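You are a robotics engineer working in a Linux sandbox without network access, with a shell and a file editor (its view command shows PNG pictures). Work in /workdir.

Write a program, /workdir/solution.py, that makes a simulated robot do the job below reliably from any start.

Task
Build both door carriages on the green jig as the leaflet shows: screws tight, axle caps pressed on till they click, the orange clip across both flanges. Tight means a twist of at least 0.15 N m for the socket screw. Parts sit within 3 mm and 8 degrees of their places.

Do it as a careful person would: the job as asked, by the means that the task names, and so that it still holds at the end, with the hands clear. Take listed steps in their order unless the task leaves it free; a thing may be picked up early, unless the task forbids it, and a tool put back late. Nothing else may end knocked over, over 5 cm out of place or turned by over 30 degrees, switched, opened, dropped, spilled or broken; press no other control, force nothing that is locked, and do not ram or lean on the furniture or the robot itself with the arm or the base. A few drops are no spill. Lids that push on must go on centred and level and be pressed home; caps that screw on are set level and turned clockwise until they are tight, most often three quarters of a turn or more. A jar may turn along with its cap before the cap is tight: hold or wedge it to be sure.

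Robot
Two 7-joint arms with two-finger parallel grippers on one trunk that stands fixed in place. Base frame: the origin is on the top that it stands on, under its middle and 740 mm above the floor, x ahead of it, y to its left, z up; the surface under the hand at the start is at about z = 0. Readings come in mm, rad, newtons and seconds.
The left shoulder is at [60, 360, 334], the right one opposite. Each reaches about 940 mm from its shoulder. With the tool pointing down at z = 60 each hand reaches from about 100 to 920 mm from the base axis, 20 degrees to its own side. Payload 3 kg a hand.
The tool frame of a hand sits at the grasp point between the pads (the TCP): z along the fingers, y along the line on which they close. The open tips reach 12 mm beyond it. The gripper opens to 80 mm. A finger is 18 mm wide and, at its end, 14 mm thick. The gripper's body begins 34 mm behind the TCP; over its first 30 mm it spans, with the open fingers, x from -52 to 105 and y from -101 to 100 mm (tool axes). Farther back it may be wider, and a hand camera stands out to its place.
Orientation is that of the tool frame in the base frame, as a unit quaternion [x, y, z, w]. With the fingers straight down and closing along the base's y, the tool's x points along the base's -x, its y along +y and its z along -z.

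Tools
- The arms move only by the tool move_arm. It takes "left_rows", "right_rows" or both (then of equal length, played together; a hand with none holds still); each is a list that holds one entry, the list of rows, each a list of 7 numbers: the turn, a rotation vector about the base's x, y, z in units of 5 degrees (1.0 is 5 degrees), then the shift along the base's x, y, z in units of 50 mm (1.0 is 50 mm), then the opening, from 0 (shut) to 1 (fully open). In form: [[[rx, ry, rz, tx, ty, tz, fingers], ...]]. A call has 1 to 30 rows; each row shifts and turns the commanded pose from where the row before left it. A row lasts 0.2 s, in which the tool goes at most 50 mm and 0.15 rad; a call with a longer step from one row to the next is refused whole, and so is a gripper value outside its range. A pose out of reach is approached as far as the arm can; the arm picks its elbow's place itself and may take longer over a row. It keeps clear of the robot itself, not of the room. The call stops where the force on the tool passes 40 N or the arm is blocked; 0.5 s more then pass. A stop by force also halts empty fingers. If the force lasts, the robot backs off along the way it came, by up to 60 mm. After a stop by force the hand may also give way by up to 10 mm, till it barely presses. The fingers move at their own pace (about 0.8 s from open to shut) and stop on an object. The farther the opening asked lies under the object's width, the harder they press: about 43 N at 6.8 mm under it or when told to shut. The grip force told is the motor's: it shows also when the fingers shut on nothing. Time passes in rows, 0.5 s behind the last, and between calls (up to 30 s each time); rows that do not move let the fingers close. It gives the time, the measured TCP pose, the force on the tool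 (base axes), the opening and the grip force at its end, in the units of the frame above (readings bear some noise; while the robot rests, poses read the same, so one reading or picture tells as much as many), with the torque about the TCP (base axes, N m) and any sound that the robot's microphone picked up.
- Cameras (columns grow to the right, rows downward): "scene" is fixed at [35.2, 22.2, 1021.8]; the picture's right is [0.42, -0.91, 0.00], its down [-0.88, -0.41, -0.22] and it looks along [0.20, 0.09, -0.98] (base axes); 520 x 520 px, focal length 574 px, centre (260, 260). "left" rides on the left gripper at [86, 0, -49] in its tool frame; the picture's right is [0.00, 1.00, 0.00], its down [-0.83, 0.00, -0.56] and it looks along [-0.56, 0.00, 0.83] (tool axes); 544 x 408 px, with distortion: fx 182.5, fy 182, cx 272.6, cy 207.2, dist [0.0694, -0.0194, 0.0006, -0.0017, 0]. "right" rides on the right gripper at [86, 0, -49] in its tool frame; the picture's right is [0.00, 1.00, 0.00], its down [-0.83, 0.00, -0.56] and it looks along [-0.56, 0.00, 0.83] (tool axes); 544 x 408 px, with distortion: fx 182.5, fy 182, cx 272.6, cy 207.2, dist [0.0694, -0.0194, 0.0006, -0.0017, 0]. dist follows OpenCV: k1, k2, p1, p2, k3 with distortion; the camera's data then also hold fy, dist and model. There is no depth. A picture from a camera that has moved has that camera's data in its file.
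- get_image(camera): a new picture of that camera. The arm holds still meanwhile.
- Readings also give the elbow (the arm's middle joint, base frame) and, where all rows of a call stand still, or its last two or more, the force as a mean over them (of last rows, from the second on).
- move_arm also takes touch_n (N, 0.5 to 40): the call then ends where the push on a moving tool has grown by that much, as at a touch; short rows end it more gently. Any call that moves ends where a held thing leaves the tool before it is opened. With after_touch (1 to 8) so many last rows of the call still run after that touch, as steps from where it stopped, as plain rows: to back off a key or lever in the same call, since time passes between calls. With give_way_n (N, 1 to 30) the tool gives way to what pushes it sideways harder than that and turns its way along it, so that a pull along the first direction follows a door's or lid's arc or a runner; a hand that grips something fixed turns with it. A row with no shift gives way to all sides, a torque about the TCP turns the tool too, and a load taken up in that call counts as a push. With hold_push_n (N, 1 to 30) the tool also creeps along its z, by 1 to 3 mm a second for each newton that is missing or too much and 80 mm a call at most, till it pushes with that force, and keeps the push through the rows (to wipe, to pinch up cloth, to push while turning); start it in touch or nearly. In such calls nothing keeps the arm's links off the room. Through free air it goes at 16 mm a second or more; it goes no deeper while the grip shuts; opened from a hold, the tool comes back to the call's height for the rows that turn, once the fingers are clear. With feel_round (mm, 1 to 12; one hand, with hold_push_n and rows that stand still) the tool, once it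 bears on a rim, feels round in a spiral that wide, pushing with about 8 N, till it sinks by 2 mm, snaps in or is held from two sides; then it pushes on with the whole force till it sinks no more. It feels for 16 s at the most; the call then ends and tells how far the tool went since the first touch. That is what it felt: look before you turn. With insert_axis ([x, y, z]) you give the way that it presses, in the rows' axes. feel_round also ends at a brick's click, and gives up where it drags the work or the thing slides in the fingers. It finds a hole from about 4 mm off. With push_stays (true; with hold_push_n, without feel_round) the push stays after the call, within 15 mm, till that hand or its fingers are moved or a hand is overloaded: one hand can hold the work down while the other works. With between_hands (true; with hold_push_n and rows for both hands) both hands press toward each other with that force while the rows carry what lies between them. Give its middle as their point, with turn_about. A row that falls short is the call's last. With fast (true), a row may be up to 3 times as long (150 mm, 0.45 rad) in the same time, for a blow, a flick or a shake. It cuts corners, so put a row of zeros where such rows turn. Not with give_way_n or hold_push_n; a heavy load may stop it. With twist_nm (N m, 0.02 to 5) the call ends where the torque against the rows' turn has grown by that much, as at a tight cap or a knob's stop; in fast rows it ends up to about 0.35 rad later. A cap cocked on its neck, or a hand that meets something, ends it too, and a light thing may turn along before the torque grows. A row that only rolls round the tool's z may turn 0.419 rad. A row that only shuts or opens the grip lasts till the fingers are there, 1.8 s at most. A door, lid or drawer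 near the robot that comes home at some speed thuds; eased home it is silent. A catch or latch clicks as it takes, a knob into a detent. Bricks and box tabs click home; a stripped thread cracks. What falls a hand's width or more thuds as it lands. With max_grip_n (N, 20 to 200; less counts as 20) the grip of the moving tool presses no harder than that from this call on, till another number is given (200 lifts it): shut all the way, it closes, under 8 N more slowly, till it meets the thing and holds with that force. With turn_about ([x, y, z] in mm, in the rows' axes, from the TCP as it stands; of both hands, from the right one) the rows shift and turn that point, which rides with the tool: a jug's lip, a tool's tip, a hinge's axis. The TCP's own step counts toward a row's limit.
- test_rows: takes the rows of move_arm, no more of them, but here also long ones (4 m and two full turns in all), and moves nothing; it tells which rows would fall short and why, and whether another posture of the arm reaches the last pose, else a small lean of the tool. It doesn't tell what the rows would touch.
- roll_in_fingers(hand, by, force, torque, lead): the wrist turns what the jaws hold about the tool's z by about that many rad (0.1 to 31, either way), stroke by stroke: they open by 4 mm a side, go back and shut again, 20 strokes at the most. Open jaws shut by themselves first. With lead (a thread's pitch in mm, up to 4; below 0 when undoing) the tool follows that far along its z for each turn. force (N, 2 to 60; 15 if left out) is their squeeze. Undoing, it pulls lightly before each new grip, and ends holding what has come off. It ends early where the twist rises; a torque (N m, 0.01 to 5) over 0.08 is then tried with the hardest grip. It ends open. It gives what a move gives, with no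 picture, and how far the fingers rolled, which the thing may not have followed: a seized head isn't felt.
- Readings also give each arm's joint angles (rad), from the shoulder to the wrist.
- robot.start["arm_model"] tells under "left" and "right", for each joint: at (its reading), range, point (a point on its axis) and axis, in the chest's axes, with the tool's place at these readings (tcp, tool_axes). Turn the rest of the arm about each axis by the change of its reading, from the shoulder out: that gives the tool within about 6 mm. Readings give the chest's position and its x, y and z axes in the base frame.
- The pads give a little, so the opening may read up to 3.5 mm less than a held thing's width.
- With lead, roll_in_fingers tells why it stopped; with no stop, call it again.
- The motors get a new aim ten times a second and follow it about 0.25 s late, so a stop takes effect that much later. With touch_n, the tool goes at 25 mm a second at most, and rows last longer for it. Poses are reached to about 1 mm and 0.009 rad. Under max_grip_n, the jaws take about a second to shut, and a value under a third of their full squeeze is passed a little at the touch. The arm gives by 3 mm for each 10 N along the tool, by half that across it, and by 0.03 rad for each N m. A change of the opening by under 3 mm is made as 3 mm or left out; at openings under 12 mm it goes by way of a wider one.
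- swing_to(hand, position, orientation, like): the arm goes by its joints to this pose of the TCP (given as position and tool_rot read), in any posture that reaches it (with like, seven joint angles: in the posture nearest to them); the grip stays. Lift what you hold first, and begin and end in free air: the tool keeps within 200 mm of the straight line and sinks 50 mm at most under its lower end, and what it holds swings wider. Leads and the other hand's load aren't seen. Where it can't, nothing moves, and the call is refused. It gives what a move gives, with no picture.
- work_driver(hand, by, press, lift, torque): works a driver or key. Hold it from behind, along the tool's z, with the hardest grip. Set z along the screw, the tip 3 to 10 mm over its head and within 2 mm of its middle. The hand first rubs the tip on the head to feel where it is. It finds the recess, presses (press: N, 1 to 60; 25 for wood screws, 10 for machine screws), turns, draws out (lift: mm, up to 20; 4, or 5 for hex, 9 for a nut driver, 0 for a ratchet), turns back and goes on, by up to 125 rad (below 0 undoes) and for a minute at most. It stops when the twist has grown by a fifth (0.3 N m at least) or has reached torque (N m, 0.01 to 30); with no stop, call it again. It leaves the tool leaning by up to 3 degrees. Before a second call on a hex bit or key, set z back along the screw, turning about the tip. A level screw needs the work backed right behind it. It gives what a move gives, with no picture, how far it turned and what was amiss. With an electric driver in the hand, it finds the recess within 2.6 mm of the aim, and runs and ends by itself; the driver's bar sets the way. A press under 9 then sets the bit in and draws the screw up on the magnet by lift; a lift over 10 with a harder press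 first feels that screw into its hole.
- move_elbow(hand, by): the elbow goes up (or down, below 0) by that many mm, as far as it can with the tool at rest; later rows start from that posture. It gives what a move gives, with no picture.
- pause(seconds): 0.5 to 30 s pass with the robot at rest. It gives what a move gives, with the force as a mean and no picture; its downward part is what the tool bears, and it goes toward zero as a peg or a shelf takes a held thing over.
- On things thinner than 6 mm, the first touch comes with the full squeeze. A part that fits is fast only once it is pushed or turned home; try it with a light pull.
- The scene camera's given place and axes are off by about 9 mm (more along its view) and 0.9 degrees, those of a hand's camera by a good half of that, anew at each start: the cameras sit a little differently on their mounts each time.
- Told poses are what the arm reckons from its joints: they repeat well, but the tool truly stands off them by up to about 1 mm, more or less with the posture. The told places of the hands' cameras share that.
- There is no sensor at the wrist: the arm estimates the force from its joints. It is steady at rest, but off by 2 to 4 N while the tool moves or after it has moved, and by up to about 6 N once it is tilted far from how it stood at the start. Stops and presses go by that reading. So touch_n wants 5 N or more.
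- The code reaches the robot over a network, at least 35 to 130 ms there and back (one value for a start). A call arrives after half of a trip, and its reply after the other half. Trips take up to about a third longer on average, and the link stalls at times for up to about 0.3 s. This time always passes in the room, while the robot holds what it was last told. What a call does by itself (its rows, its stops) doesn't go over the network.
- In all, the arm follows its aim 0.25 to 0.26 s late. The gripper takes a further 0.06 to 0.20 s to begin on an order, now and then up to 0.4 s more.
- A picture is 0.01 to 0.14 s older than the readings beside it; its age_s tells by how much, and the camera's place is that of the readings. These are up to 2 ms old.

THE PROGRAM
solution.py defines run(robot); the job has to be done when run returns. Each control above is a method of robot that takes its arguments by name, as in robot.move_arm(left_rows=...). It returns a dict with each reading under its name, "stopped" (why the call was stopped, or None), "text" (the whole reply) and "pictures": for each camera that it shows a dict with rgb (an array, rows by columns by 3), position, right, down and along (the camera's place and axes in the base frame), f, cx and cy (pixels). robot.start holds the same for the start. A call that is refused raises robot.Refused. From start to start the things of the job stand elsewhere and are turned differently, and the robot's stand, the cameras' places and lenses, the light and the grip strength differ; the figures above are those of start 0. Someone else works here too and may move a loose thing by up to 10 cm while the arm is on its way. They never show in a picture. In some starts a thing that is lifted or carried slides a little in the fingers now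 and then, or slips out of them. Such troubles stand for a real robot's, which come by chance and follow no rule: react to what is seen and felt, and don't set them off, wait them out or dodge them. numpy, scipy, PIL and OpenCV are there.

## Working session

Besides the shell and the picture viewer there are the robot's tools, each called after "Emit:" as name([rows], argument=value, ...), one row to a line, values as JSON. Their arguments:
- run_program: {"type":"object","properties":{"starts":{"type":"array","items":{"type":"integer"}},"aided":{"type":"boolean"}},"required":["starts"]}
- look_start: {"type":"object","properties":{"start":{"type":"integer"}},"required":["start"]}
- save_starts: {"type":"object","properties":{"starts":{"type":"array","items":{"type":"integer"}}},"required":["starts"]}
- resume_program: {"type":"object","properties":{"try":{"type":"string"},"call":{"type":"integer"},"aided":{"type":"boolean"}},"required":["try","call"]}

Start 0 reads:
clock: 0.0
left_position: [385.4, 500.7, 266.2]
left_tool_rot: [0.001, 1.0, 0.0, 0.0]
left_wrist_force: [0.0, 0.0, 0.0]
left_wrist_torque: [0.0, 0.0, 0.0]
left_opening: 80.1
left_finger_force: 0.1
left_joint angles: [-0.461, -0.517, 0.054, 2.765, 0.035, 0.895, -0.436]
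left_elbow: [-14.1, 317.9, 648.9]
right_position: [484.8, 10.8, 269.6]
right_tool_rot: [0.001, 1.0, 0.0, -0.001]
right_wrist_force: [0.0, 0.0, 0.0]
right_wrist_torque: [0.0, 0.0, 0.0]
right_opening: 80.1
right_finger_force: 0.0
right_joint angles: [0.616, 0.115, 0.103, 2.093, -0.014, 0.935, 0.728]
right_elbow: [151.2, -285.1, 637.9]
chest position: [0.1, 0.1, 333.9]
chest axes: [[1.0, 0.0, 0.0], [0.0, 1.0, 0.0], [0.0, 0.0, 1.0]]
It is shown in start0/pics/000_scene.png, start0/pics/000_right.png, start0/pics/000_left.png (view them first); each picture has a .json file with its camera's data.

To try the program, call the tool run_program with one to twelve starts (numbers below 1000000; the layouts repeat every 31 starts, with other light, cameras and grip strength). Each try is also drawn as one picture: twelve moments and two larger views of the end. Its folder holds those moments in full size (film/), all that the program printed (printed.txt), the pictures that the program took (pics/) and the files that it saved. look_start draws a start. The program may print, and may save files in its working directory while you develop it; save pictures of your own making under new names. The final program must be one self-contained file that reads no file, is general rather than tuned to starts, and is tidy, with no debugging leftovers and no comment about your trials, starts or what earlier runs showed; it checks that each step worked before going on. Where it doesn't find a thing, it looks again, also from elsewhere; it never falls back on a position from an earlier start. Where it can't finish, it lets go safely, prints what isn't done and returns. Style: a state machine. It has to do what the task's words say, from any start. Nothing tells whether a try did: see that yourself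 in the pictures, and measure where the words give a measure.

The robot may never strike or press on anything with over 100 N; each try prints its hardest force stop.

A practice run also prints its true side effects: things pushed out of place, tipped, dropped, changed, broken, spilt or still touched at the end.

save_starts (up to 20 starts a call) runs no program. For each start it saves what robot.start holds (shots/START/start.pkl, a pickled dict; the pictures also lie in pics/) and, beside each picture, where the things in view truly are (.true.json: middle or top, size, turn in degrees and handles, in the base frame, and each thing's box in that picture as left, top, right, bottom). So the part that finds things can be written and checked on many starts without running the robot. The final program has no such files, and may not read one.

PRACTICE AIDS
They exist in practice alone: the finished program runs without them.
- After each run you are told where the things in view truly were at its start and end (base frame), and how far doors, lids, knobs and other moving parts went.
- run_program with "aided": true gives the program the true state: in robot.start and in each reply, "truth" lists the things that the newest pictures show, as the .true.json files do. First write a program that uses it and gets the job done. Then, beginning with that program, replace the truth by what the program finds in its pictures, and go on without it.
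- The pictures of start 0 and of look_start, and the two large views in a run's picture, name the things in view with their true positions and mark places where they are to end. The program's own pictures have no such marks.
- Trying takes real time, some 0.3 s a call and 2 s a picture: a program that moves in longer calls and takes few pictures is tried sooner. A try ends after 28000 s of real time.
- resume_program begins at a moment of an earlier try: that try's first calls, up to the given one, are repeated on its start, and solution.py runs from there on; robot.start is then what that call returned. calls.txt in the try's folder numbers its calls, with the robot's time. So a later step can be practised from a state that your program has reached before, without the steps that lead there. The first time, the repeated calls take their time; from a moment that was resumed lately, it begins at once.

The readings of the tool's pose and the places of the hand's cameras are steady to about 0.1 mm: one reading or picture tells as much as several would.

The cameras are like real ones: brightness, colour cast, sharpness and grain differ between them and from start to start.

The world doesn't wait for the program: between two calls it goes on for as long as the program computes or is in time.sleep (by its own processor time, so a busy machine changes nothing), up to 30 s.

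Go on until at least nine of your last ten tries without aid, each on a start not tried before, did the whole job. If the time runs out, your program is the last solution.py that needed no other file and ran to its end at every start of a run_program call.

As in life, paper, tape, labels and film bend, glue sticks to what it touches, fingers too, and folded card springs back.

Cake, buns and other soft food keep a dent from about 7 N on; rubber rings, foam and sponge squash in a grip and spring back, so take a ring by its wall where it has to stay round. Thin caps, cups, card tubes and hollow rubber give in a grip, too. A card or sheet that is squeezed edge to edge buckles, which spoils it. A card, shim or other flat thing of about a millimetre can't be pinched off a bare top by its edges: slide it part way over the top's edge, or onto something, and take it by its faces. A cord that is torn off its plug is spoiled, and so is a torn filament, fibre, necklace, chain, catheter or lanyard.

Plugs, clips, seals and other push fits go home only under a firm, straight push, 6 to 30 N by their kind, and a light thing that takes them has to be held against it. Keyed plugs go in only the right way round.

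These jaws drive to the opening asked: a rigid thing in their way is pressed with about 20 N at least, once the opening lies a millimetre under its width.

```bash
cd /workdir; ls -laR . | head -50; cat start0/pics/*.json; nproc; free -g; python3 -c "import cv2, numpy, scipy; print(cv2.__version__, numpy.__version__, scipy.__version__)"; python3 --version
```

```text
.:
total 16
drwxr-xr-x  4 agent agent 4096 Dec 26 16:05 .
drwxr-xr-x 22 root  root  4096 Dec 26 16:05 ..
drwxr-xr-x  2 agent agent 4096 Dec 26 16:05 pics
drwxr-xr-x  3 agent agent 4096 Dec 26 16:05 start0

./pics:
total 8
drwxr-xr-x 2 agent agent 4096 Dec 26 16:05 .
drwxr-xr-x 4 agent agent 4096 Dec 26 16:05 ..

./start0:
total 12
drwxr-xr-x 3 agent agent 4096 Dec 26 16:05 .
drwxr-xr-x 4 agent agent 4096 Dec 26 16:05 ..
drwxr-xr-x 2 agent agent 4096 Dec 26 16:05 pics

./start0/pics:
total 996
drwxr-xr-x 2 agent agent   4096 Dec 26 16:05 .
drwxr-xr-x 3 agent agent   4096 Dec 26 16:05 ..
-rw-r--r-- 1 agent agent    272 Jan  1  1970 000_left.json
-rw-r--r-- 1 agent agent 279570 Jan  1  1970 000_left.png
-rw-r--r-- 1 agent agent    264 Jan  1  1970 000_right.json
-rw-r--r-- 1 agent agent 294869 Jan  1  1970 000_right.png
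-rw-r--r-- 1 agent agent    193 Jan  1  1970 000_scene.json
-rw-r--r-- 1 agent agent 417949 Jan  1  1970 000_scene.png
{"position": [299.2, 499.9, 315.1], "right": [0.0024, 1.0, 0.0013], "down": [0.8269, -0.0026, 0.5624], "along": [0.5624, -0.0002, -0.8269], "f": 182.5, "cx": 272.6, "cy": 207.2, "fy": 182.0, "dist": [0.0694, -0.0194, 0.0006, -0.0017, 0], "model": "radial", "age_s": 0.079}{"position": [398.2, 11.3, 318.3], "right": [0.002, 1.0, 0.0014], "down": [0.827, -0.0024, 0.5621], "along": [0.5621, 0.0, -0.827], "f": 182.5, "cx": 272.6, "cy": 207.2, "fy": 182.0, "dist": [0.0694, -0.0194, 0.0006, -0.0017, 0], "model": "radial", "age_s": 0.084}{"position": [35.2, 22.2, 1021.8], "right": [0.423, -0.9061, 0.0], "down": [-0.8846, -0.4129, -0.2167], "along": [0.1963, 0.0916, -0.9762], "f": 574.3, "cx": 260.0, "cy": 260.0, "age_s": 0.092}2
               total        used        free      shared  buff/cache   available
Mem:               3           0           3           0           0           3
Swap:              0           0           0
4.12.0 2.3.5 1.16.1
Python 3.13.15
```

View /workdir/start0/pics/000_scene.png

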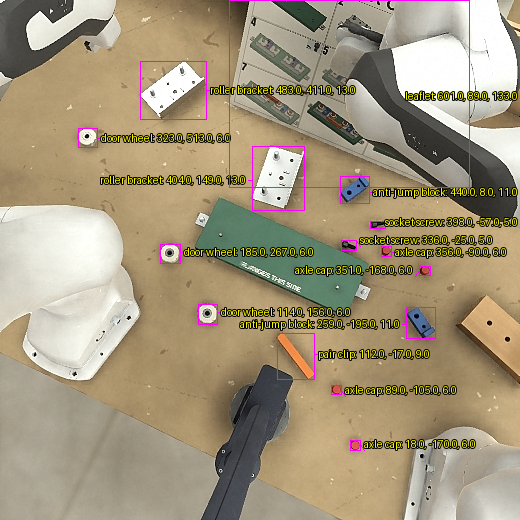

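View /workdir/start0/pics/000_right.png

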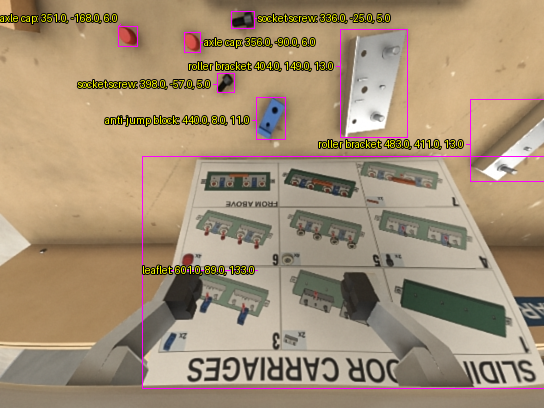

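View /workdir/start0/pics/000_left.png

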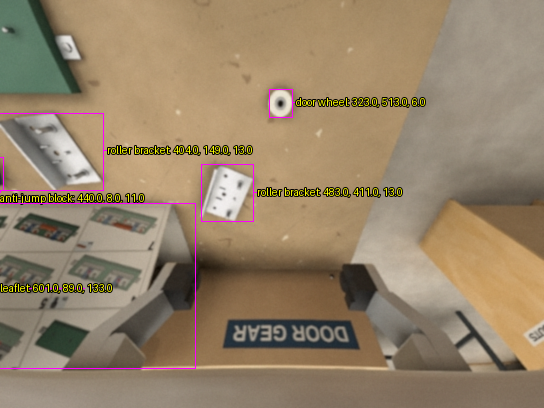

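Emit:
save_starts(starts=[0,1,2,3,4,5,6,7,8,9,10,11])

```text
shots/0: start.pkl, pics/000_scene.true.json, pics/000_right.true.json, pics/000_left.true.json
shots/1: start.pkl, pics/000_scene.true.json, pics/000_right.true.json, pics/000_left.true.json
shots/2: start.pkl, pics/000_scene.true.json, pics/000_right.true.json, pics/000_left.true.json
shots/3: start.pkl, pics/000_scene.true.json, pics/000_right.true.json, pics/000_left.true.json
shots/4: start.pkl, pics/000_scene.true.json, pics/000_right.true.json, pics/000_left.true.json
shots/5: start.pkl, pics/000_scene.true.json, pics/000_right.true.json, pics/000_left.true.json
shots/6: start.pkl, pics/000_scene.true.json, pics/000_right.true.json, pics/000_left.true.json
shots/7: start.pkl, pics/000_scene.true.json, pics/000_right.true.json, pics/000_left.true.json
shots/8: start.pkl, pics/000_scene.true.json, pics/000_right.true.json, pics/000_left.true.json
shots/9: start.pkl, pics/000_scene.true.json, pics/000_right.true.json, pics/000_left.true.json
shots/10: start.pkl, pics/000_scene.true.json, pics/000_right.true.json, pics/000_left.true.json
shots/11: start.pkl, pics/000_scene.true.json, pics/000_right.true.json, pics/000_left.true.json
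```

Emit:
look_start(start=1)

```text
clock: 0.0
left_position: [661.9, 175.2, 301.5]
left_tool_rot: [0.0, 1.0, 0.0, -0.001]
left_wrist_force: [0.0, 0.0, 0.0]
left_wrist_torque: [0.0, 0.0, 0.0]
left_opening: 80.1
left_finger_force: 0.0
left_joint angles: [0.218, 0.272, 0.087, 1.789, -0.026, 1.084, 0.314]
left_elbow: [219.0, 317.0, 616.0]
right_position: [507.3, -292.4, 318.1]
right_tool_rot: [0.0, 1.0, 0.0, 0.0]
right_wrist_force: [0.0, 0.0, 0.0]
right_wrist_torque: [0.0, 0.0, 0.0]
right_opening: 80.1
right_finger_force: 0.1
right_joint angles: [0.07, -0.269, 0.077, 2.403, 0.024, 1.007, 0.131]
right_elbow: [55.0, -354.1, 660.9]
chest position: [-0.1, 0.1, 334.0]
chest axes: [[1.0, -0.0002, 0.0], [0.0002, 1.0, 0.0], [0.0, 0.0, 1.0]]
pictures: runs/002_start1/pics/000_scene.png, runs/002_start1/pics/000_right.png, runs/002_start1/pics/000_left.png
```

```bash
cd /workdir; ls -R shots/0 runs; cat shots/0/pics/000_scene.true.json; echo; cat shots/0/pics/000_right.true.json; python3 -c "
import pickle
s=pickle.load(open('shots/0/start.pkl','rb'))
for k,v in s.items():
    if k=='pictures':
        for c,p in v.items(): print(c,{a:(b.shape if a=='rgb' else b) for a,b in p.items()})
    else: print(k,':',v)
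"
```

```text
runs:
002_start1

runs/002_start1:
pics

runs/002_start1/pics:
000_left.json
000_left.png
000_right.json
000_right.png
000_scene.json
000_scene.png

shots/0:
pics
start.pkl

shots/0/pics:
000_left.json
000_left.png
000_left.true.json
000_right.json
000_right.png
000_right.true.json
000_scene.json
000_scene.png
000_scene.true.json
{"time_s": 0.0, "things": [{"name": "roller bracket", "centre": [404.0, 149.0, 13.0], "size": [112.0, 67.0, 26.0], "yaw": 7.0, "tilt": 0, "foot_top_z": [0.0, 26.0], "box": [252, 146, 304, 210]}, {"name": "anti-jump block", "centre": [440.0, 8.0, 11.0], "size": [22.0, 51.0, 22.0], "yaw": -119.0, "tilt": 0, "foot_top_z": [0.0, 22.0], "box": [340, 176, 369, 203]}, {"name": "door wheel", "centre": [114.0, 156.0, 6.0], "size": [34.0, 34.0, 12.0], "yaw": 113.0, "tilt": 0, "foot_top_z": [0.0, 12.0], "box": [198, 304, 217, 324]}, {"name": "roller bracket", "centre": [483.0, 411.0, 13.0], "size": [112.0, 67.0, 26.0], "yaw": -24.0, "tilt": 0, "foot_top_z": [0.0, 26.0], "box": [140, 61, 206, 119]}, {"name": "anti-jump block", "centre": [259.0, -195.0, 11.0], "size": [22.0, 51.0, 22.0], "yaw": 147.0, "tilt": 0, "foot_top_z": [0.0, 22.0], "box": [406, 307, 435, 338]}, {"name": "door wheel", "centre": [323.0, 513.0, 6.0], "size": [34.0, 34.0, 12.0], "yaw": -16.0, "tilt": 0, "foot_top_z": [0.0, 12.0], "box": [78, 128, 97, 147]}, {"name": "door wheel", "centre": [185.0, 267.0, 6.0], "size": [34.0, 34.0, 12.0], "yaw": 18.0, "tilt": 0, "foot_top_z": [0.0, 12.0], "box": [160, 244, 180, 263]}, {"name": "pair clip", "centre": [112.0, -17.0, 9.0], "size": [90.0, 14.0, 18.0], "yaw": 62.0, "tilt": 0, "foot_top_z": [0.0, 18.0], "box": [277, 333, 314, 379]}, {"name": "socket screw", "centre": [398.0, -57.0, 5.0], "size": [13.0, 13.0, 26.0], "yaw": -107.0,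 "tilt": 79, "foot_top_z": [-5.0, 16.0], "box": [370, 221, 385, 228]}, {"name": "axle cap", "centre": [18.0, -170.0, 6.0], "size": [16.0, 16.0, 12.0], "yaw": -62.0, "tilt": 0, "foot_top_z": [0.0, 12.0], "box": [350, 440, 360, 450]}, {"name": "axle cap", "centre": [89.0, -105.0, 6.0], "size": [16.0, 16.0, 12.0], "yaw": 14.0, "tilt": 0, "foot_top_z": [0.0, 12.0], "box": [331, 385, 341, 394]}, {"name": "socket screw", "centre": [336.0, -25.0, 5.0], "size": [13.0, 13.0, 26.0], "yaw": -139.0, "tilt": 79, "foot_top_z": [-5.0, 16.0], "box": [341, 240, 356, 250]}, {"name": "axle cap", "centre": [351.0, -168.0, 6.0], "size": [16.0, 16.0, 12.0], "yaw": 144.0, "tilt": 0, "foot_top_z": [0.0, 12.0], "box": [419, 266, 430, 275]}, {"name": "axle cap", "centre": [356.0, -90.0, 6.0], "size": [16.0, 16.0, 12.0], "yaw": -47.0, "tilt": 0, "foot_top_z": [0.0, 12.0], "box": [381, 246, 391, 256]}, {"name": "leaflet", "centre": [601.0, 89.0, 133.0], "size": [420.0, 193.0, 265.0], "yaw": -90.0, "tilt": 0, "foot_top_z": [0.0, 265.0], "box": [229, 0, 469, 187]}]}
{"time_s": 0.0, "things": [{"name": "roller bracket", "centre": [404.0, 149.0, 13.0], "size": [112.0, 67.0, 26.0], "yaw": 7.0, "tilt": 0, "foot_top_z": [0.0, 26.0], "box": [340, 29, 407, 137]}, {"name": "anti-jump block", "centre": [440.0, 8.0, 11.0], "size": [22.0, 51.0, 22.0], "yaw": -119.0, "tilt": 0, "foot_top_z": [0.0, 22.0], "box": [256, 97, 285, 139]}, {"name": "door wheel", "centre": [114.0, 156.0, 6.0], "size": [34.0, 34.0, 12.0], "yaw": 113.0, "tilt": 0, "foot_top_z": [0.0, 12.0]}, {"name": "roller bracket", "centre": [483.0, 411.0, 13.0], "size": [112.0, 67.0, 26.0], "yaw": -24.0, "tilt": 0, "foot_top_z": [0.0, 26.0], "box": [470, 99, 566, 181]}, {"name": "anti-jump block", "centre": [259.0, -195.0, 11.0], "size": [22.0, 51.0,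 22.0], "yaw": 147.0, "tilt": 0, "foot_top_z": [0.0, 22.0]}, {"name": "door wheel", "centre": [323.0, 513.0, 6.0], "size": [34.0, 34.0, 12.0], "yaw": -16.0, "tilt": 0, "foot_top_z": [0.0, 12.0]}, {"name": "door wheel", "centre": [185.0, 267.0, 6.0], "size": [34.0, 34.0, 12.0], "yaw": 18.0, "tilt": 0, "foot_top_z": [0.0, 12.0]}, {"name": "pair clip", "centre": [112.0, -17.0, 9.0], "size": [90.0, 14.0, 18.0], "yaw": 62.0, "tilt": 0, "foot_top_z": [0.0, 18.0]}, {"name": "socket screw", "centre": [398.0, -57.0, 5.0], "size": [13.0, 13.0, 26.0], "yaw": -107.0, "tilt": 79, "foot_top_z": [-5.0, 16.0], "box": [217, 73, 234, 92]}, {"name": "axle cap", "centre": [18.0, -170.0, 6.0], "size": [16.0, 16.0, 12.0], "yaw": -62.0, "tilt": 0, "foot_top_z": [0.0, 12.0]}, {"name": "axle cap", "centre": [89.0, -105.0, 6.0], "size": [16.0, 16.0, 12.0], "yaw": 14.0, "tilt": 0, "foot_top_z": [0.0, 12.0]}, {"name": "socket screw", "centre": [336.0, -25.0, 5.0], "size": [13.0, 13.0, 26.0], "yaw": -139.0, "tilt": 79, "foot_top_z": [-5.0, 16.0], "box": [231, 11, 254, 28]}, {"name": "axle cap", "centre": [351.0, -168.0, 6.0], "size": [16.0, 16.0, 12.0], "yaw": 144.0, "tilt": 0, "foot_top_z": [0.0, 12.0], "box": [118, 26, 137, 46]}, {"name": "axle cap", "centre": [356.0, -90.0, 6.0], "size": [16.0, 16.0, 12.0], "yaw": -47.0, "tilt": 0, "foot_top_z": [0.0, 12.0], "box": [184, 32, 200, 52]}, {"name": "leaflet", "centre": [601.0, 89.0, 133.0], "size": [420.0, 193.0, 265.0], "yaw": -90.0, "tilt": 0, "foot_top_z": [0.0, 265.0], "box": [142, 156, 556, 388]}]}stopped : None
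text : clock: 0.0
left_position: [385.4, 500.7, 266.2]
left_tool_rot: [0.001, 1.0, 0.0, 0.0]
left_wrist_force: [0.0, 0.0, 0.0]
left_wrist_torque: [0.0, 0.0, 0.0]
left_opening: 80.1
left_finger_force: 0.1
left_joint angles: [-0.461, -0.517, 0.054, 2.765, 0.035, 0.895, -0.436]
left_elbow: [-14.1, 317.9, 648.9]
right_position: [484.8, 10.8, 269.6]
right_tool_rot: [0.001, 1.0, 0.0, -0.001]
right_wrist_force: [0.0, 0.0, 0.0]
right_wrist_torque: [0.0, 0.0, 0.0]
right_opening: 80.1
right_finger_force: 0.0
right_joint angles: [0.616, 0.115, 0.103, 2.093, -0.014, 0.935, 0.728]
right_elbow: [151.2, -285.1, 637.9]
chest position: [0.1, 0.1, 333.9]
chest axes: [[1.0, 0.0, 0.0], [0.0, 1.0, 0.0], [0.0, 0.0, 1.0]]
clock : 0.0
left_position : [385.4, 500.7, 266.2]
left_tool_rot : [0.001, 1.0, 0.0, 0.0]
left_wrist_force : [0.0, 0.0, 0.0]
left_wrist_torque : [0.0, 0.0, 0.0]
left_opening : 80.1
left_finger_force : 0.1
left_joint angles : [-0.461, -0.517, 0.054, 2.765, 0.035, 0.895, -0.436]
left_elbow : [-14.1, 317.9, 648.9]
right_position : [484.8, 10.8, 269.6]
right_tool_rot : [0.001, 1.0, 0.0, -0.001]
right_wrist_force : [0.0, 0.0, 0.0]
right_wrist_torque : [0.0, 0.0, 0.0]
right_opening : 80.1
right_finger_force : 0.0
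right_joint angles : [0.616, 0.115, 0.103, 2.093, -0.014, 0.935, 0.728]
right_elbow : [151.2, -285.1, 637.9]
chest position : [0.1, 0.1, 333.9]
chest axes : [[1.0, 0.0, 0.0], [0.0, 1.0, 0.0], [0.0, 0.0, 1.0]]
scene {'position': array([  35.2,   22.2, 1021.8]), 'right': array([ 0.423 , -0.9061,  0.    ]), 'down': array([-0.8846, -0.4129, -0.2167]), 'along': array([ 0.1963,  0.0916, -0.9762]), 'f': 574.3, 'cx': 260.0, 'cy': 260.0, 'age_s': 0.092, 'rgb': (520, 520, 3)}
right {'position': array([398.2,  11.3, 318.3]), 'right': array([0.002 , 1.    , 0.0014]), 'down': array([ 0.827 , -0.0024,  0.5621]), 'along': array([ 0.5621,  0.    , -0.827 ]), 'f': 182.5, 'cx': 272.6, 'cy': 207.2, 'fy': 182.0, 'dist': array([ 0.0694, -0.0194,  0.0006, -0.0017,  0.    ]), 'model': 'radial', 'age_s': 0.084, 'rgb': (408, 544, 3)}
left {'position': array([299.2, 499.9, 315.1]), 'right': array([0.0024, 1.    , 0.0013]), 'down': array([ 0.8269, -0.0026,  0.5624]), 'along': array([ 5.624e-01, -2.000e-04, -8.269e-01]), 'f': 182.5, 'cx': 272.6, 'cy': 207.2, 'fy': 182.0, 'dist': array([ 0.0694, -0.0194,  0.0006, -0.0017,  0.    ]), 'model': 'radial', 'age_s': 0.079, 'rgb': (408, 544, 3)}
arm_model : {'left': {'at': [-0.46059, -0.51749, 0.05463, 2.76443, 0.03421, 0.89466, -0.43581], 'range': [[-2.86234, 2.86234], [-1.72788, 1.72788], [-2.86234, 2.86234], [0.10472, 3.03687], [-2.86234, 2.86234], [-0.57596, 3.12414], [-3.64774, 2.07694]], 'point': [[60.0, 360.0, 0.0], [60.0, 360.0, 0.0], [-80.0, 290.5, 274.7], [-13.9, 318.3, 315.4], [305.7, 463.6, 139.3], [305.7, 463.6, 139.3], [385.5, 500.6, 32.3]], 'axis': [[0.0, 0.0, -1.0], [-0.4444, 0.8958, 0.0], [0.4431, 0.2198, -0.8691], [-0.4012, 0.9156, 0.027], [-0.7072, -0.3284, 0.6261], [-0.4209, 0.9071, 0.0004], [0.0005, -0.0002, 1.0]], 'slides': [False, False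, False, False, False, False, False], 'tcp': [385.4, 500.6, -67.7], 'tool_axes': [[-1.0, 0.0014, 0.0005], [0.0014, 1.0, 0.0002], [-0.0005, 0.0002, -1.0]]}, 'right': {'at': [0.61697, 0.11554, 0.10297, 2.09213, -0.01379, 0.93532, 0.7285], 'range': [[-2.86234, 2.86234], [-1.72788, 1.72788], [-2.86234, 2.86234], [0.10472, 3.03687], [-2.86234, 2.86234], [-0.57596, 3.12414], [-3.64774, 2.07694]], 'point': [[60.0, -360.0, 0.0], [60.0, -360.0, 0.0], [89.7, -338.9, 313.9], [151.3, -284.8, 304.5], [419.3, -47.6, 142.6], [419.3, -47.6, 142.6], [484.9, 10.9, 35.6]], 'axis': [[0.0, 0.0, 1.0], [-0.5786, 0.8156, 0.0], [0.0941, 0.0667, 0.9933], [-0.6588, 0.7522, 0.0119], [0.6004, 0.5352, -0.5942], [-0.665, 0.7469, 0.0008], [-0.0011, 0.0001, -1.0]], 'slides': [False, False, False, False, False, False, False], 'tcp': [484.8, 10.9, -64.4], 'tool_axes': [[-1.0, 0.0011, 0.0011], [0.0011, 1.0, 0.0001], [-0.0011, 0.0001, -1.0]]}}
```

View /workdir/runs/002_start1/pics/000_scene.png

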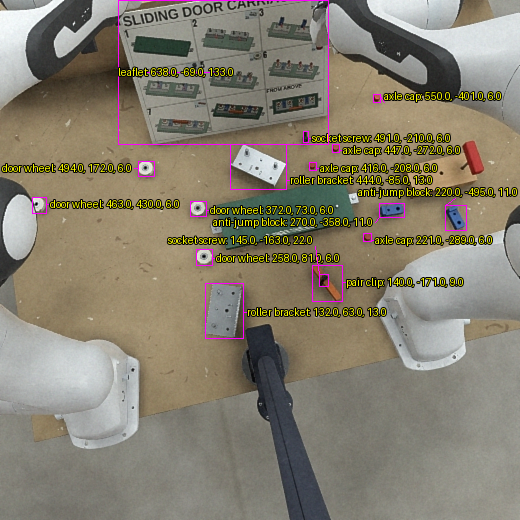

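```bash
cd /workdir; mkdir -p tmp; python3 -c "
import cv2, numpy as np
for k in range(3):
    ims=[cv2.resize(cv2.imread(f'shots/{i}/pics/000_scene.png'),None,fx=1.5,fy=1.5,interpolation=cv2.INTER_CUBIC) for i in range(4*k,4*k+4)]
    cv2.imwrite(f'tmp/m{k}.png',np.vstack([np.hstack(ims[:2]),np.hstack(ims[2:])]))
"
python3 -c "
import json,glob
for i in range(12):
    print('==',i, open(f'shots/{i}/pics/000_scene.json').read())
    seen={}
    for c in ['scene','left','right']:
        for t in json.load(open(f'shots/{i}/pics/000_{c}.true.json'))['things']:
            seen[(t['name'],tuple(t['centre']))]=t
    for k in sorted(seen):
        t=seen[k]; print('  ',t['name'],t['centre'],t['size'],t['yaw'],t['tilt'],t['foot_top_z'], {a:b for a,b in t.items() if a not in ('name','centre','size','yaw','tilt','foot_top_z','box')})
"
```

```text
== 0 {"position": [35.2, 22.2, 1021.8], "right": [0.423, -0.9061, 0.0], "down": [-0.8846, -0.4129, -0.2167], "along": [0.1963, 0.0916, -0.9762], "f": 574.3, "cx": 260.0, "cy": 260.0, "age_s": 0.092}
   anti-jump block [259.0, -195.0, 11.0] [22.0, 51.0, 22.0] 147.0 0 [0.0, 22.0] {}
   anti-jump block [440.0, 8.0, 11.0] [22.0, 51.0, 22.0] -119.0 0 [0.0, 22.0] {}
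   axle cap [18.0, -170.0, 6.0] [16.0, 16.0, 12.0] -62.0 0 [0.0, 12.0] {}
   axle cap [89.0, -105.0, 6.0] [16.0, 16.0, 12.0] 14.0 0 [0.0, 12.0] {}
   axle cap [351.0, -168.0, 6.0] [16.0, 16.0, 12.0] 144.0 0 [0.0, 12.0] {}
   axle cap [356.0, -90.0, 6.0] [16.0, 16.0, 12.0] -47.0 0 [0.0, 12.0] {}
   door wheel [114.0, 156.0, 6.0] [34.0, 34.0, 12.0] 113.0 0 [0.0, 12.0] {}
   door wheel [185.0, 267.0, 6.0] [34.0, 34.0, 12.0] 18.0 0 [0.0, 12.0] {}
   door wheel [323.0, 513.0, 6.0] [34.0, 34.0, 12.0] -16.0 0 [0.0, 12.0] {}
   leaflet [601.0, 89.0, 133.0] [420.0, 193.0, 265.0] -90.0 0 [0.0, 265.0] {}
   pair clip [112.0, -17.0, 9.0] [90.0, 14.0, 18.0] 62.0 0 [0.0, 18.0] {}
   roller bracket [404.0, 149.0, 13.0] [112.0, 67.0, 26.0] 7.0 0 [0.0, 26.0] {}
   roller bracket [483.0, 411.0, 13.0] [112.0, 67.0, 26.0] -24.0 0 [0.0, 26.0] {}
   socket screw [336.0, -25.0, 5.0] [13.0, 13.0, 26.0] -139.0 79 [-5.0, 16.0] {}
   socket screw [398.0, -57.0, 5.0] [13.0, 13.0, 26.0] -107.0 79 [-5.0, 16.0] {}
== 1 {"position": [-1.7, 19.3, 1120.9], "right": [-0.2085, -0.978, 0.0], "down": [-0.9569, 0.204, -0.2068], "along": [0.2022, -0.0431, -0.9784], "f": 507.9, "cx": 260.0, "cy": 260.0, "age_s": 0.04}
   anti-jump block [220.0, -495.0, 11.0] [22.0, 51.0, 22.0] -79.0 0 [0.0, 22.0] {}
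   anti-jump block [270.0, -358.0, 11.0] [22.0, 51.0, 22.0] -4.0 0 [0.0, 22.0] {}
   axle cap [221.0, -289.0, 6.0] [16.0, 16.0, 12.0] -40.0 0 [0.0, 12.0] {}
   axle cap [416.0, -208.0, 6.0] [16.0, 16.0, 12.0] 98.0 0 [0.0, 12.0] {}
   axle cap [447.0, -272.0, 6.0] [16.0, 16.0, 12.0] 112.0 0 [0.0, 12.0] {}
   axle cap [550.0, -401.0, 6.0] [16.0, 16.0, 12.0] 174.0 0 [0.0, 12.0] {}
   door wheel [258.0, 81.0, 6.0] [34.0, 34.0, 12.0] -119.0 0 [0.0, 12.0] {}
   door wheel [372.0, 73.0, 6.0] [34.0, 34.0, 12.0] -142.0 0 [0.0, 12.0] {}
   door wheel [463.0, 430.0, 6.0] [34.0, 34.0, 12.0] 15.0 0 [0.0, 12.0] {}
   door wheel [494.0, 172.0, 6.0] [34.0, 34.0, 12.0] 83.0 0 [0.0, 12.0] {}
   leaflet [638.0, -69.0, 133.0] [420.0, 193.0, 265.0] -93.0 0 [0.0, 265.0] {}
   pair clip [140.0, -171.0, 9.0] [90.0, 14.0, 18.0] 23.0 0 [0.0, 18.0] {}
   roller bracket [132.0, 63.0, 13.0] [112.0, 67.0, 26.0] -21.0 0 [0.0, 26.0] {}
   roller bracket [444.0, -85.0, 13.0] [112.0, 67.0, 26.0] -129.0 0 [0.0, 26.0] {}
   socket screw [145.0, -163.0, 22.0] [13.0, 13.0, 26.0] 146.0 65 [10.0, 34.0] {}
   socket screw [491.0, -210.0, 6.0] [13.0, 13.0, 26.0] -14.0 79 [-3.0, 14.0] {}
== 2 {"position": [-20.9, 1024.2, 367.7], "right": [-0.9355, -0.3533, 0.0], "down": [-0.114, 0.3018, -0.9465], "along": [0.3344, -0.8855, -0.3226], "f": 595.8, "cx": 260.0, "cy": 260.0, "age_s": 0.126}
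   anti-jump block [227.0, 121.0, 11.0] [22.0, 51.0, 22.0] -23.0 0 [0.0, 22.0] {}
   anti-jump block [575.0, -232.0, 11.0] [22.0, 51.0, 22.0] -45.0 0 [0.0, 22.0] {}
   axle cap [262.0, -260.0, 6.0] [16.0, 16.0, 12.0] -7.0 0 [0.0, 12.0] {}
   axle cap [424.0, -2.0, 6.0] [16.0, 16.0, 12.0] -58.0 0 [0.0, 12.0] {}
   door wheel [201.0, 191.0, 6.0] [34.0, 34.0, 12.0] -92.0 0 [0.0, 12.0] {}
   door wheel [228.0, 593.0, 6.0] [34.0, 34.0, 12.0] 23.0 0 [0.0, 12.0] {}
   door wheel [235.0, 496.0, 6.0] [34.0, 34.0, 12.0] -63.0 0 [0.0, 12.0] {}
   door wheel [439.0, 252.0, 6.0] [34.0, 34.0, 12.0] 44.0 0 [0.0, 12.0] {}
   hex key [416.0, -379.0, 54.0] [22.0, 72.0, 97.0] -72.0 0 [5.0, 102.0] {}
   leaflet [614.0, 49.0, 133.0] [420.0, 193.0, 265.0] -92.0 0 [0.0, 265.0] {}
   leaflet [931.0, 80.0, 133.0] [420.0, 193.0, 265.0] 90.0 0 [0.0, 265.0] {}
   pair clip [363.0, -119.0, 9.0] [90.0, 14.0, 18.0] 11.0 0 [0.0, 18.0] {}
   roller bracket [363.0, 513.0, 13.0] [112.0, 67.0, 26.0] -34.0 0 [0.0, 26.0] {}
   roller bracket [490.0, 376.0, 13.0] [112.0, 67.0, 26.0] -79.0 0 [0.0, 26.0] {}
   screw holder [401.0, -332.0, 16.0] [150.0, 70.0, 32.0] -72.0 0 [0.0, 32.0] {}
   socket screw [283.0, -146.0, 5.0] [13.0, 13.0, 26.0] -14.0 79 [-5.0, 16.0] {}
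== 3 {"position": [30.9, 96.3, 1147.1], "right": [-0.4183, -0.9083, 0.0], "down": [-0.8712, 0.4012, -0.2829], "along": [0.257, -0.1183, -0.9591], "f": 567.6, "cx": 260.0, "cy": 260.0, "age_s": 0.051}
   anti-jump block [128.0, -44.0, 11.0] [22.0, 51.0, 22.0] -135.0 0 [0.0, 22.0] {}
   anti-jump block [415.0, -464.0, 11.0] [22.0, 51.0, 22.0] -36.0 0 [0.0, 22.0] {}
   axle cap [156.0, -106.0, 6.0] [16.0, 16.0, 12.0] 70.0 0 [0.0, 12.0] {}
   axle cap [174.0, -451.0, 6.0] [16.0, 16.0, 12.0] -117.0 0 [0.0, 12.0] {}
   axle cap [339.0, -271.0, 6.0] [16.0, 16.0, 12.0] -40.0 0 [0.0, 12.0] {}
   axle cap [372.0, -222.0, 6.0] [16.0, 16.0, 12.0] -171.0 0 [0.0, 12.0] {}
   door wheel [334.0, 188.0, 6.0] [34.0, 34.0, 12.0] -24.0 0 [0.0, 12.0] {}
   door wheel [423.0, 398.0, 6.0] [34.0, 34.0, 12.0] 143.0 0 [0.0, 12.0] {}
   door wheel [437.0, 91.0, 6.0] [34.0, 34.0, 12.0] 32.0 0 [0.0, 12.0] {}
   hex key [333.0, -472.0, 54.0] [22.0, 72.0, 97.0] -94.0 0 [5.0, 102.0] {}
   leaflet [600.0, -51.0, 133.0] [420.0, 193.0, 265.0] -91.0 0 [0.0, 265.0] {}
   pair clip [426.0, -161.0, 9.0] [90.0, 14.0, 18.0] -160.0 0 [0.0, 18.0] {}
   roller bracket [271.0, 306.0, 13.0] [112.0, 67.0, 26.0] -5.0 0 [0.0, 26.0] {}
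   roller bracket [446.0, 278.0, 13.0] [112.0, 67.0, 26.0] -46.0 0 [0.0, 26.0] {}
   socket screw [392.0, -286.0, 5.0] [13.0, 13.0, 26.0] -60.0 79 [-5.0, 16.0] {}
   socket screw [438.0, -309.0, 5.0] [13.0, 13.0, 26.0] -40.0 79 [-5.0, 16.0] {}
== 4 {"position": [79.9, -7.6, 1122.2], "right": [0.3606, -0.9327, 0.0], "down": [-0.9223, -0.3566, -0.149], "along": [0.139, 0.0537, -0.9888], "f": 517.5, "cx": 260.0, "cy": 260.0, "age_s": 0.12}
   anti-jump block [369.0, -321.0, 11.0] [22.0, 51.0, 22.0] 136.0 0 [0.0, 22.0] {}
   anti-jump block [449.0, 99.0, 11.0] [22.0, 51.0, 22.0] -10.0 0 [0.0, 22.0] {}
   axle cap [171.0, -159.0, 6.0] [16.0, 16.0, 12.0] 67.0 0 [0.0, 12.0] {}
   axle cap [180.0, -7.0, 6.0] [16.0, 16.0, 12.0] 16.0 0 [0.0, 12.0] {}
   axle cap [284.0, -314.0, 6.0] [16.0, 16.0, 12.0] 73.0 0 [0.0, 12.0] {}
   axle cap [500.0, 48.0, 6.0] [16.0, 16.0, 12.0] -179.0 0 [0.0, 12.0] {}
   door wheel [143.0, 260.0, 6.0] [34.0, 34.0, 12.0] 4.0 0 [0.0, 12.0] {}
   door wheel [313.0, 556.0, 6.0] [34.0, 34.0, 12.0] -153.0 0 [0.0, 12.0] {}
   door wheel [414.0, 225.0, 6.0] [34.0, 34.0, 12.0] -171.0 0 [0.0, 12.0] {}
   door wheel [498.0, 328.0, 6.0] [34.0, 34.0, 12.0] -114.0 0 [0.0, 12.0] {}
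   hex key [535.0, -277.0, 54.0] [22.0, 72.0, 97.0] -59.0 0 [5.0, 102.0] {}
   pair clip [390.0, -213.0, 9.0] [90.0, 14.0, 18.0] 120.0 0 [0.0, 18.0] {}
   roller bracket [321.0, 376.0, 13.0] [112.0, 67.0, 26.0] -108.0 0 [0.0, 26.0] {}
   roller bracket [435.0, 501.0, 13.0] [112.0, 67.0, 26.0] -108.0 0 [0.0, 26.0] {}
   socket screw [211.0, -270.0, 5.0] [13.0, 13.0, 26.0] -112.0 79 [-5.0, 16.0] {}
   socket screw [272.0, -393.0, 5.0] [13.0, 13.0, 26.0] -45.0 79 [-5.0, 16.0] {}
== 5 {"position": [117.8, 949.4, 478.0], "right": [-0.9428, -0.3333, 0.0], "down": [-0.1326, 0.3751, -0.9174], "along": [0.3058, -0.865, -0.3979], "f": 654.8, "cx": 260.0, "cy": 260.0, "age_s": 0.057}
   anti-jump block [151.0, -155.0, 11.0] [22.0, 51.0, 22.0] -94.0 0 [0.0, 22.0] {}
   anti-jump block [479.0, -226.0, 11.0] [22.0, 51.0, 22.0] 127.0 0 [0.0, 22.0] {}
   axle cap [123.0, -228.0, 6.0] [16.0, 16.0, 12.0] 164.0 0 [0.0, 12.0] {}
   axle cap [151.0, -35.0, 6.0] [16.0, 16.0, 12.0] 149.0 0 [0.0, 12.0] {}
   axle cap [185.0, -375.0, 6.0] [16.0, 16.0, 12.0] -7.0 0 [0.0, 12.0] {}
   axle cap [272.0, -229.0, 6.0] [16.0, 16.0, 12.0] -74.0 0 [0.0, 12.0] {}
   door wheel [179.0, 177.0, 6.0] [34.0, 34.0, 12.0] 69.0 0 [0.0, 12.0] {}
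   door wheel [313.0, 237.0, 6.0] [34.0, 34.0, 12.0] 135.0 0 [0.0, 12.0] {}
   door wheel [439.0, 162.0, 6.0] [34.0, 34.0, 12.0] -28.0 0 [0.0, 12.0] {}
   door wheel [516.0, 437.0, 6.0] [34.0, 34.0, 12.0] -33.0 0 [0.0, 12.0] {}
   leaflet [623.0, 29.0, 133.0] [420.0, 193.0, 265.0] -93.0 0 [0.0, 265.0] {}
   pair clip [453.0, 10.0, 9.0] [90.0, 14.0, 18.0] -17.0 0 [0.0, 18.0] {}
   roller bracket [241.0, 344.0, 13.0] [112.0, 67.0, 26.0] 43.0 0 [0.0, 26.0] {}
   roller bracket [488.0, 327.0, 13.0] [112.0, 67.0, 26.0] -96.0 0 [0.0, 26.0] {}
   socket screw [178.0, -108.0, 5.0] [13.0, 13.0, 26.0] -71.0 79 [-5.0, 16.0] {}
   socket screw [238.0, -301.0, 6.0] [13.0, 13.0, 26.0] 146.0 79 [-3.0, 14.0] {}
== 6 {"position": [36.0, -23.0, 1120.6], "right": [0.55, -0.8351, 0.0], "down": [-0.8239, -0.5426, -0.1638], "along": [0.1368, 0.0901, -0.9865], "f": 479.1, "cx": 260.0, "cy": 260.0, "age_s": 0.105}
   anti-jump block [425.0, 18.0, 11.0] [22.0, 51.0, 22.0] -130.0 0 [0.0, 22.0] {}
   anti-jump block [439.0, 176.0, 11.0] [22.0, 51.0, 22.0] -99.0 0 [0.0, 22.0] {}
   axle cap [86.0, -89.0, 6.0] [16.0, 16.0, 12.0] -65.0 0 [0.0, 12.0] {}
   axle cap [171.0, -33.0, 6.0] [16.0, 16.0, 12.0] 48.0 0 [0.0, 12.0] {}
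   axle cap [267.0, -251.0, 6.0] [16.0, 16.0, 12.0] 65.0 0 [0.0, 12.0] {}
   axle cap [355.0, -64.0, 6.0] [16.0, 16.0, 12.0] 64.0 0 [0.0, 12.0] {}
   door wheel [294.0, 385.0, 6.0] [34.0, 34.0, 12.0] 66.0 0 [0.0, 12.0] {}
   door wheel [340.0, 642.0, 6.0] [34.0, 34.0, 12.0] -175.0 0 [0.0, 12.0] {}
   door wheel [465.0, 285.0, 6.0] [34.0, 34.0, 12.0] -113.0 0 [0.0, 12.0] {}
   door wheel [494.0, 413.0, 6.0] [34.0, 34.0, 12.0] 77.0 0 [0.0, 12.0] {}
   leaflet [641.0, 115.0, 133.0] [420.0, 193.0, 265.0] -92.0 0 [0.0, 265.0] {}
   pair clip [230.0, -139.0, 9.0] [90.0, 14.0, 18.0] -19.0 0 [0.0, 18.0] {}
   roller bracket [172.0, 183.0, 13.0] [112.0, 67.0, 26.0] 119.0 0 [0.0, 26.0] {}
   roller bracket [210.0, 602.0, 13.0] [112.0, 67.0, 26.0] -169.0 0 [0.0, 26.0] {}
   socket screw [200.0, -265.0, 5.0] [13.0, 13.0, 26.0] -21.0 79 [-5.0, 16.0] {}
   socket screw [494.0, -103.0, 5.0] [13.0, 13.0, 26.0] -122.0 79 [-5.0, 16.0] {}
== 7 {"position": [49.0, 262.1, 1171.9], "right": [-0.1147, -0.9934, 0.0], "down": [-0.9842, 0.1136, -0.1357], "along": [0.1348, -0.0156, -0.9907], "f": 397.5, "cx": 260.0, "cy": 260.0, "age_s": 0.117}
   anti-jump block [152.0, -58.0, 11.0] [22.0, 51.0, 22.0] -135.0 0 [0.0, 22.0] {}
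   anti-jump block [467.0, 133.0, 11.0] [22.0, 51.0, 22.0] -99.0 0 [0.0, 22.0] {}
   axle cap [233.0, 76.0, 6.0] [16.0, 16.0, 12.0] -6.0 0 [0.0, 12.0] {}
   axle cap [289.0, -52.0, 6.0] [16.0, 16.0, 12.0] 59.0 0 [0.0, 12.0] {}
   axle cap [372.0, -73.0, 6.0] [16.0, 16.0, 12.0] 139.0 0 [0.0, 12.0] {}
   door wheel [129.0, 170.0, 6.0] [34.0, 34.0, 12.0] 27.0 0 [0.0, 12.0] {}
   door wheel [224.0, 250.0, 6.0] [34.0, 34.0, 12.0] 170.0 0 [0.0, 12.0] {}
   door wheel [318.0, 681.0, 6.0] [34.0, 34.0, 12.0] -79.0 0 [0.0, 12.0] {}
   door wheel [466.0, 678.0, 6.0] [34.0, 34.0, 12.0] -111.0 0 [0.0, 12.0] {}
   hex key [424.0, -248.0, 54.0] [22.0, 72.0, 97.0] -81.0 0 [5.0, 102.0] {}
   leaflet [647.0, 161.0, 133.0] [420.0, 193.0, 265.0] -91.0 0 [0.0, 265.0] {}
   pair clip [448.0, 14.0, 9.0] [90.0, 14.0, 18.0] 58.0 0 [0.0, 18.0] {}
   roller bracket [197.0, 526.0, 13.0] [112.0, 67.0, 26.0] -16.0 0 [0.0, 26.0] {}
   roller bracket [507.0, 527.0, 13.0] [112.0, 67.0, 26.0] -51.0 0 [0.0, 26.0] {}
   socket screw [273.0, -233.0, 5.0] [13.0, 13.0, 26.0] -115.0 79 [-5.0, 16.0] {}
   socket screw [278.0, -317.0, 5.0] [13.0, 13.0, 26.0] 135.0 79 [-5.0, 16.0] {}
== 8 {"position": [29.5, 937.3, 529.3], "right": [-0.8945, -0.447, 0.0], "down": [-0.2188, 0.438, -0.8719], "along": [0.3897, -0.78, -0.4896], "f": 618.3, "cx": 260.0, "cy": 260.0, "age_s": 0.056}
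   anti-jump block [172.0, -42.0, 11.0] [22.0, 51.0, 22.0] -66.0 0 [0.0, 22.0] {}
   anti-jump block [223.0, 54.0, 11.0] [22.0, 51.0, 22.0] 55.0 0 [0.0, 22.0] {}
   axle cap [234.0, -250.0, 6.0] [16.0, 16.0, 12.0] -106.0 0 [0.0, 12.0] {}
   axle cap [258.0, -201.0, 6.0] [16.0, 16.0, 12.0] -21.0 0 [0.0, 12.0] {}
   axle cap [444.0, -52.0, 6.0] [16.0, 16.0, 12.0] -82.0 0 [0.0, 12.0] {}
   axle cap [485.0, -379.0, 6.0] [16.0, 16.0, 12.0] 55.0 0 [0.0, 12.0] {}
   door wheel [288.0, 460.0, 6.0] [34.0, 34.0, 12.0] -156.0 0 [0.0, 12.0] {}
   door wheel [300.0, 526.0, 6.0] [34.0, 34.0, 12.0] -170.0 0 [0.0, 12.0] {}
   door wheel [376.0, 512.0, 6.0] [34.0, 34.0, 12.0] -146.0 0 [0.0, 12.0] {}
   door wheel [505.0, 123.0, 6.0] [34.0, 34.0, 12.0] 131.0 0 [0.0, 12.0] {}
   leaflet [652.0, 94.0, 133.0] [420.0, 193.0, 265.0] -91.0 0 [0.0, 265.0] {}
   pair clip [415.0, 126.0, 9.0] [90.0, 14.0, 18.0] 93.0 0 [0.0, 18.0] {}
   roller bracket [216.0, 293.0, 13.0] [112.0, 67.0, 26.0] -22.0 0 [0.0, 26.0] {}
   roller bracket [387.0, 316.0, 13.0] [112.0, 67.0, 26.0] -176.0 0 [0.0, 26.0] {}
   socket screw [296.0, 95.0, 24.0] [13.0, 13.0, 26.0] 110.0 79 [15.0, 32.0] {}
   socket screw [460.0, -111.0, 5.0] [13.0, 13.0, 26.0] 29.0 79 [-5.0, 16.0] {}
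== 9 {"position": [-433.9, -498.2, 401.0], "right": [0.6966, -0.7175, 0.0], "down": [-0.19, -0.1845, -0.9643], "along": [0.6919, 0.6717, -0.2648], "f": 611.2, "cx": 260.0, "cy": 260.0, "age_s": 0.065}
   anti-jump block [460.0, 114.0, 11.0] [22.0, 51.0, 22.0] 1.0 0 [0.0, 22.0] {}
   anti-jump block [504.0, -226.0, 11.0] [22.0, 51.0, 22.0] -140.0 0 [0.0, 22.0] {}
   axle cap [194.0, -54.0, 6.0] [16.0, 16.0, 12.0] 43.0 0 [0.0, 12.0] {}
   axle cap [204.0, -97.0, 6.0] [16.0, 16.0, 12.0] 43.0 0 [0.0, 12.0] {}
   axle cap [214.0, 15.0, 6.0] [16.0, 16.0, 12.0] -80.0 0 [0.0, 12.0] {}
   axle cap [459.0, 26.0, 6.0] [16.0, 16.0, 12.0] -47.0 0 [0.0, 12.0] {}
   door wheel [414.0, 548.0, 6.0] [34.0, 34.0, 12.0] -81.0 0 [0.0, 12.0] {}
   door wheel [428.0, 191.0, 6.0] [34.0, 34.0, 12.0] -2.0 0 [0.0, 12.0] {}
   door wheel [486.0, 451.0, 6.0] [34.0, 34.0, 12.0] -23.0 0 [0.0, 12.0] {}
   door wheel [538.0, 530.0, 6.0] [34.0, 34.0, 12.0] 36.0 0 [0.0, 12.0] {}
   leaflet [639.0, 86.0, 133.0] [420.0, 193.0, 265.0] -93.0 0 [0.0, 265.0] {}
   pair clip [259.0, -146.0, 9.0] [90.0, 14.0, 18.0] -111.0 0 [0.0, 18.0] {}
   roller bracket [174.0, 196.0, 13.0] [112.0, 67.0, 26.0] -76.0 0 [0.0, 26.0] {}
   roller bracket [283.0, 512.0, 13.0] [112.0, 67.0, 26.0] -74.0 0 [0.0, 26.0] {}
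   socket screw [211.0, -48.0, 5.0] [13.0, 13.0, 26.0] -145.0 79 [-5.0, 16.0] {}
   socket screw [505.0, -60.0, 5.0] [13.0, 13.0, 26.0] 54.0 79 [-5.0, 16.0] {}
== 10 {"position": [76.2, 853.0, 641.5], "right": [-0.9045, -0.4264, 0.0], "down": [-0.264, 0.5599, -0.7854], "along": [0.3349, -0.7104, -0.619], "f": 523.4, "cx": 260.0, "cy": 260.0, "age_s": 0.027}
   anti-jump block [195.0, -225.0, 11.0] [22.0, 51.0, 22.0] 29.0 0 [0.0, 22.0] {}
   anti-jump block [236.0, 61.0, 11.0] [22.0, 51.0, 22.0] 25.0 0 [0.0, 22.0] {}
   axle cap [231.0, -81.0, 6.0] [16.0, 16.0, 12.0] -170.0 0 [0.0, 12.0] {}
   axle cap [262.0, -337.0, 6.0] [16.0, 16.0, 12.0] -117.0 0 [0.0, 12.0] {}
   axle cap [343.0, -453.0, 6.0] [16.0, 16.0, 12.0] 134.0 0 [0.0, 12.0] {}
   axle cap [503.0, -138.0, 6.0] [16.0, 16.0, 12.0] 81.0 0 [0.0, 12.0] {}
   door wheel [169.0, 60.0, 6.0] [34.0, 34.0, 12.0] -58.0 0 [0.0, 12.0] {}
   door wheel [345.0, 350.0, 6.0] [34.0, 34.0, 12.0] 150.0 0 [0.0, 12.0] {}
   door wheel [411.0, 306.0, 6.0] [34.0, 34.0, 12.0] 119.0 0 [0.0, 12.0] {}
   door wheel [493.0, 410.0, 6.0] [34.0, 34.0, 12.0] 157.0 0 [0.0, 12.0] {}
   leaflet [596.0, 105.0, 133.0] [420.0, 193.0, 265.0] -90.0 0 [0.0, 265.0] {}
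   pair clip [437.0, -109.0, 9.0] [90.0, 14.0, 18.0] 134.0 0 [0.0, 18.0] {}
   roller bracket [245.0, 306.0, 13.0] [112.0, 67.0, 26.0] 8.0 0 [0.0, 26.0] {}
   roller bracket [255.0, 464.0, 13.0] [112.0, 67.0, 26.0] 75.0 0 [0.0, 26.0] {}
   socket screw [301.0, -364.0, 5.0] [13.0, 13.0, 26.0] -118.0 79 [-5.0, 16.0] {}
   socket screw [466.0, -219.0, 5.0] [13.0, 13.0, 26.0] -158.0 79 [-5.0, 16.0] {}
== 11 {"position": [98.6, -927.1, 459.5], "right": [0.9558, -0.294, 0.0], "down": [-0.1278, -0.4154, -0.9006], "along": [0.2648, 0.8608, -0.4346], "f": 601.7, "cx": 260.0, "cy": 260.0, "age_s": 0.096}
   anti-jump block [216.0, -486.0, 11.0] [22.0, 51.0, 22.0] 63.0 0 [0.0, 22.0] {}
   anti-jump block [444.0, -165.0, 11.0] [22.0, 51.0, 22.0] 7.0 0 [0.0, 22.0] {}
   axle cap [119.0, -261.0, 6.0] [16.0, 16.0, 12.0] 113.0 0 [0.0, 12.0] {}
   axle cap [228.0, -201.0, 6.0] [16.0, 16.0, 12.0] -46.0 0 [0.0, 12.0] {}
   axle cap [255.0, -317.0, 6.0] [16.0, 16.0, 12.0] 162.0 0 [0.0, 12.0] {}
   axle cap [310.0, -323.0, 6.0] [16.0, 16.0, 12.0] 61.0 0 [0.0, 12.0] {}
   door wheel [182.0, 200.0, 6.0] [34.0, 34.0, 12.0] 168.0 0 [0.0, 12.0] {}
   door wheel [196.0, 418.0, 6.0] [34.0, 34.0, 12.0] 163.0 0 [0.0, 12.0] {}
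   door wheel [413.0, -69.0, 6.0] [34.0, 34.0, 12.0] 4.0 0 [0.0, 12.0] {}
   door wheel [511.0, 335.0, 6.0] [34.0, 34.0, 12.0] -10.0 0 [0.0, 12.0] {}
   hex key [483.0, -488.0, 54.0] [22.0, 72.0, 97.0] -74.0 0 [5.0, 102.0] {}
   pair clip [419.0, -271.0, 9.0] [90.0, 14.0, 18.0] -179.0 0 [0.0, 18.0] {}
   roller bracket [173.0, 68.0, 13.0] [112.0, 67.0, 26.0] -106.0 0 [0.0, 26.0] {}
   roller bracket [424.0, 190.0, 13.0] [112.0, 67.0, 26.0] -149.0 0 [0.0, 26.0] {}
   socket screw [371.0, -330.0, 5.0] [13.0, 13.0, 26.0] -72.0 79 [-5.0, 16.0] {}
   socket screw [405.0, -378.0, 5.0] [13.0, 13.0, 26.0] -23.0 79 [-5.0, 16.0] {}
```

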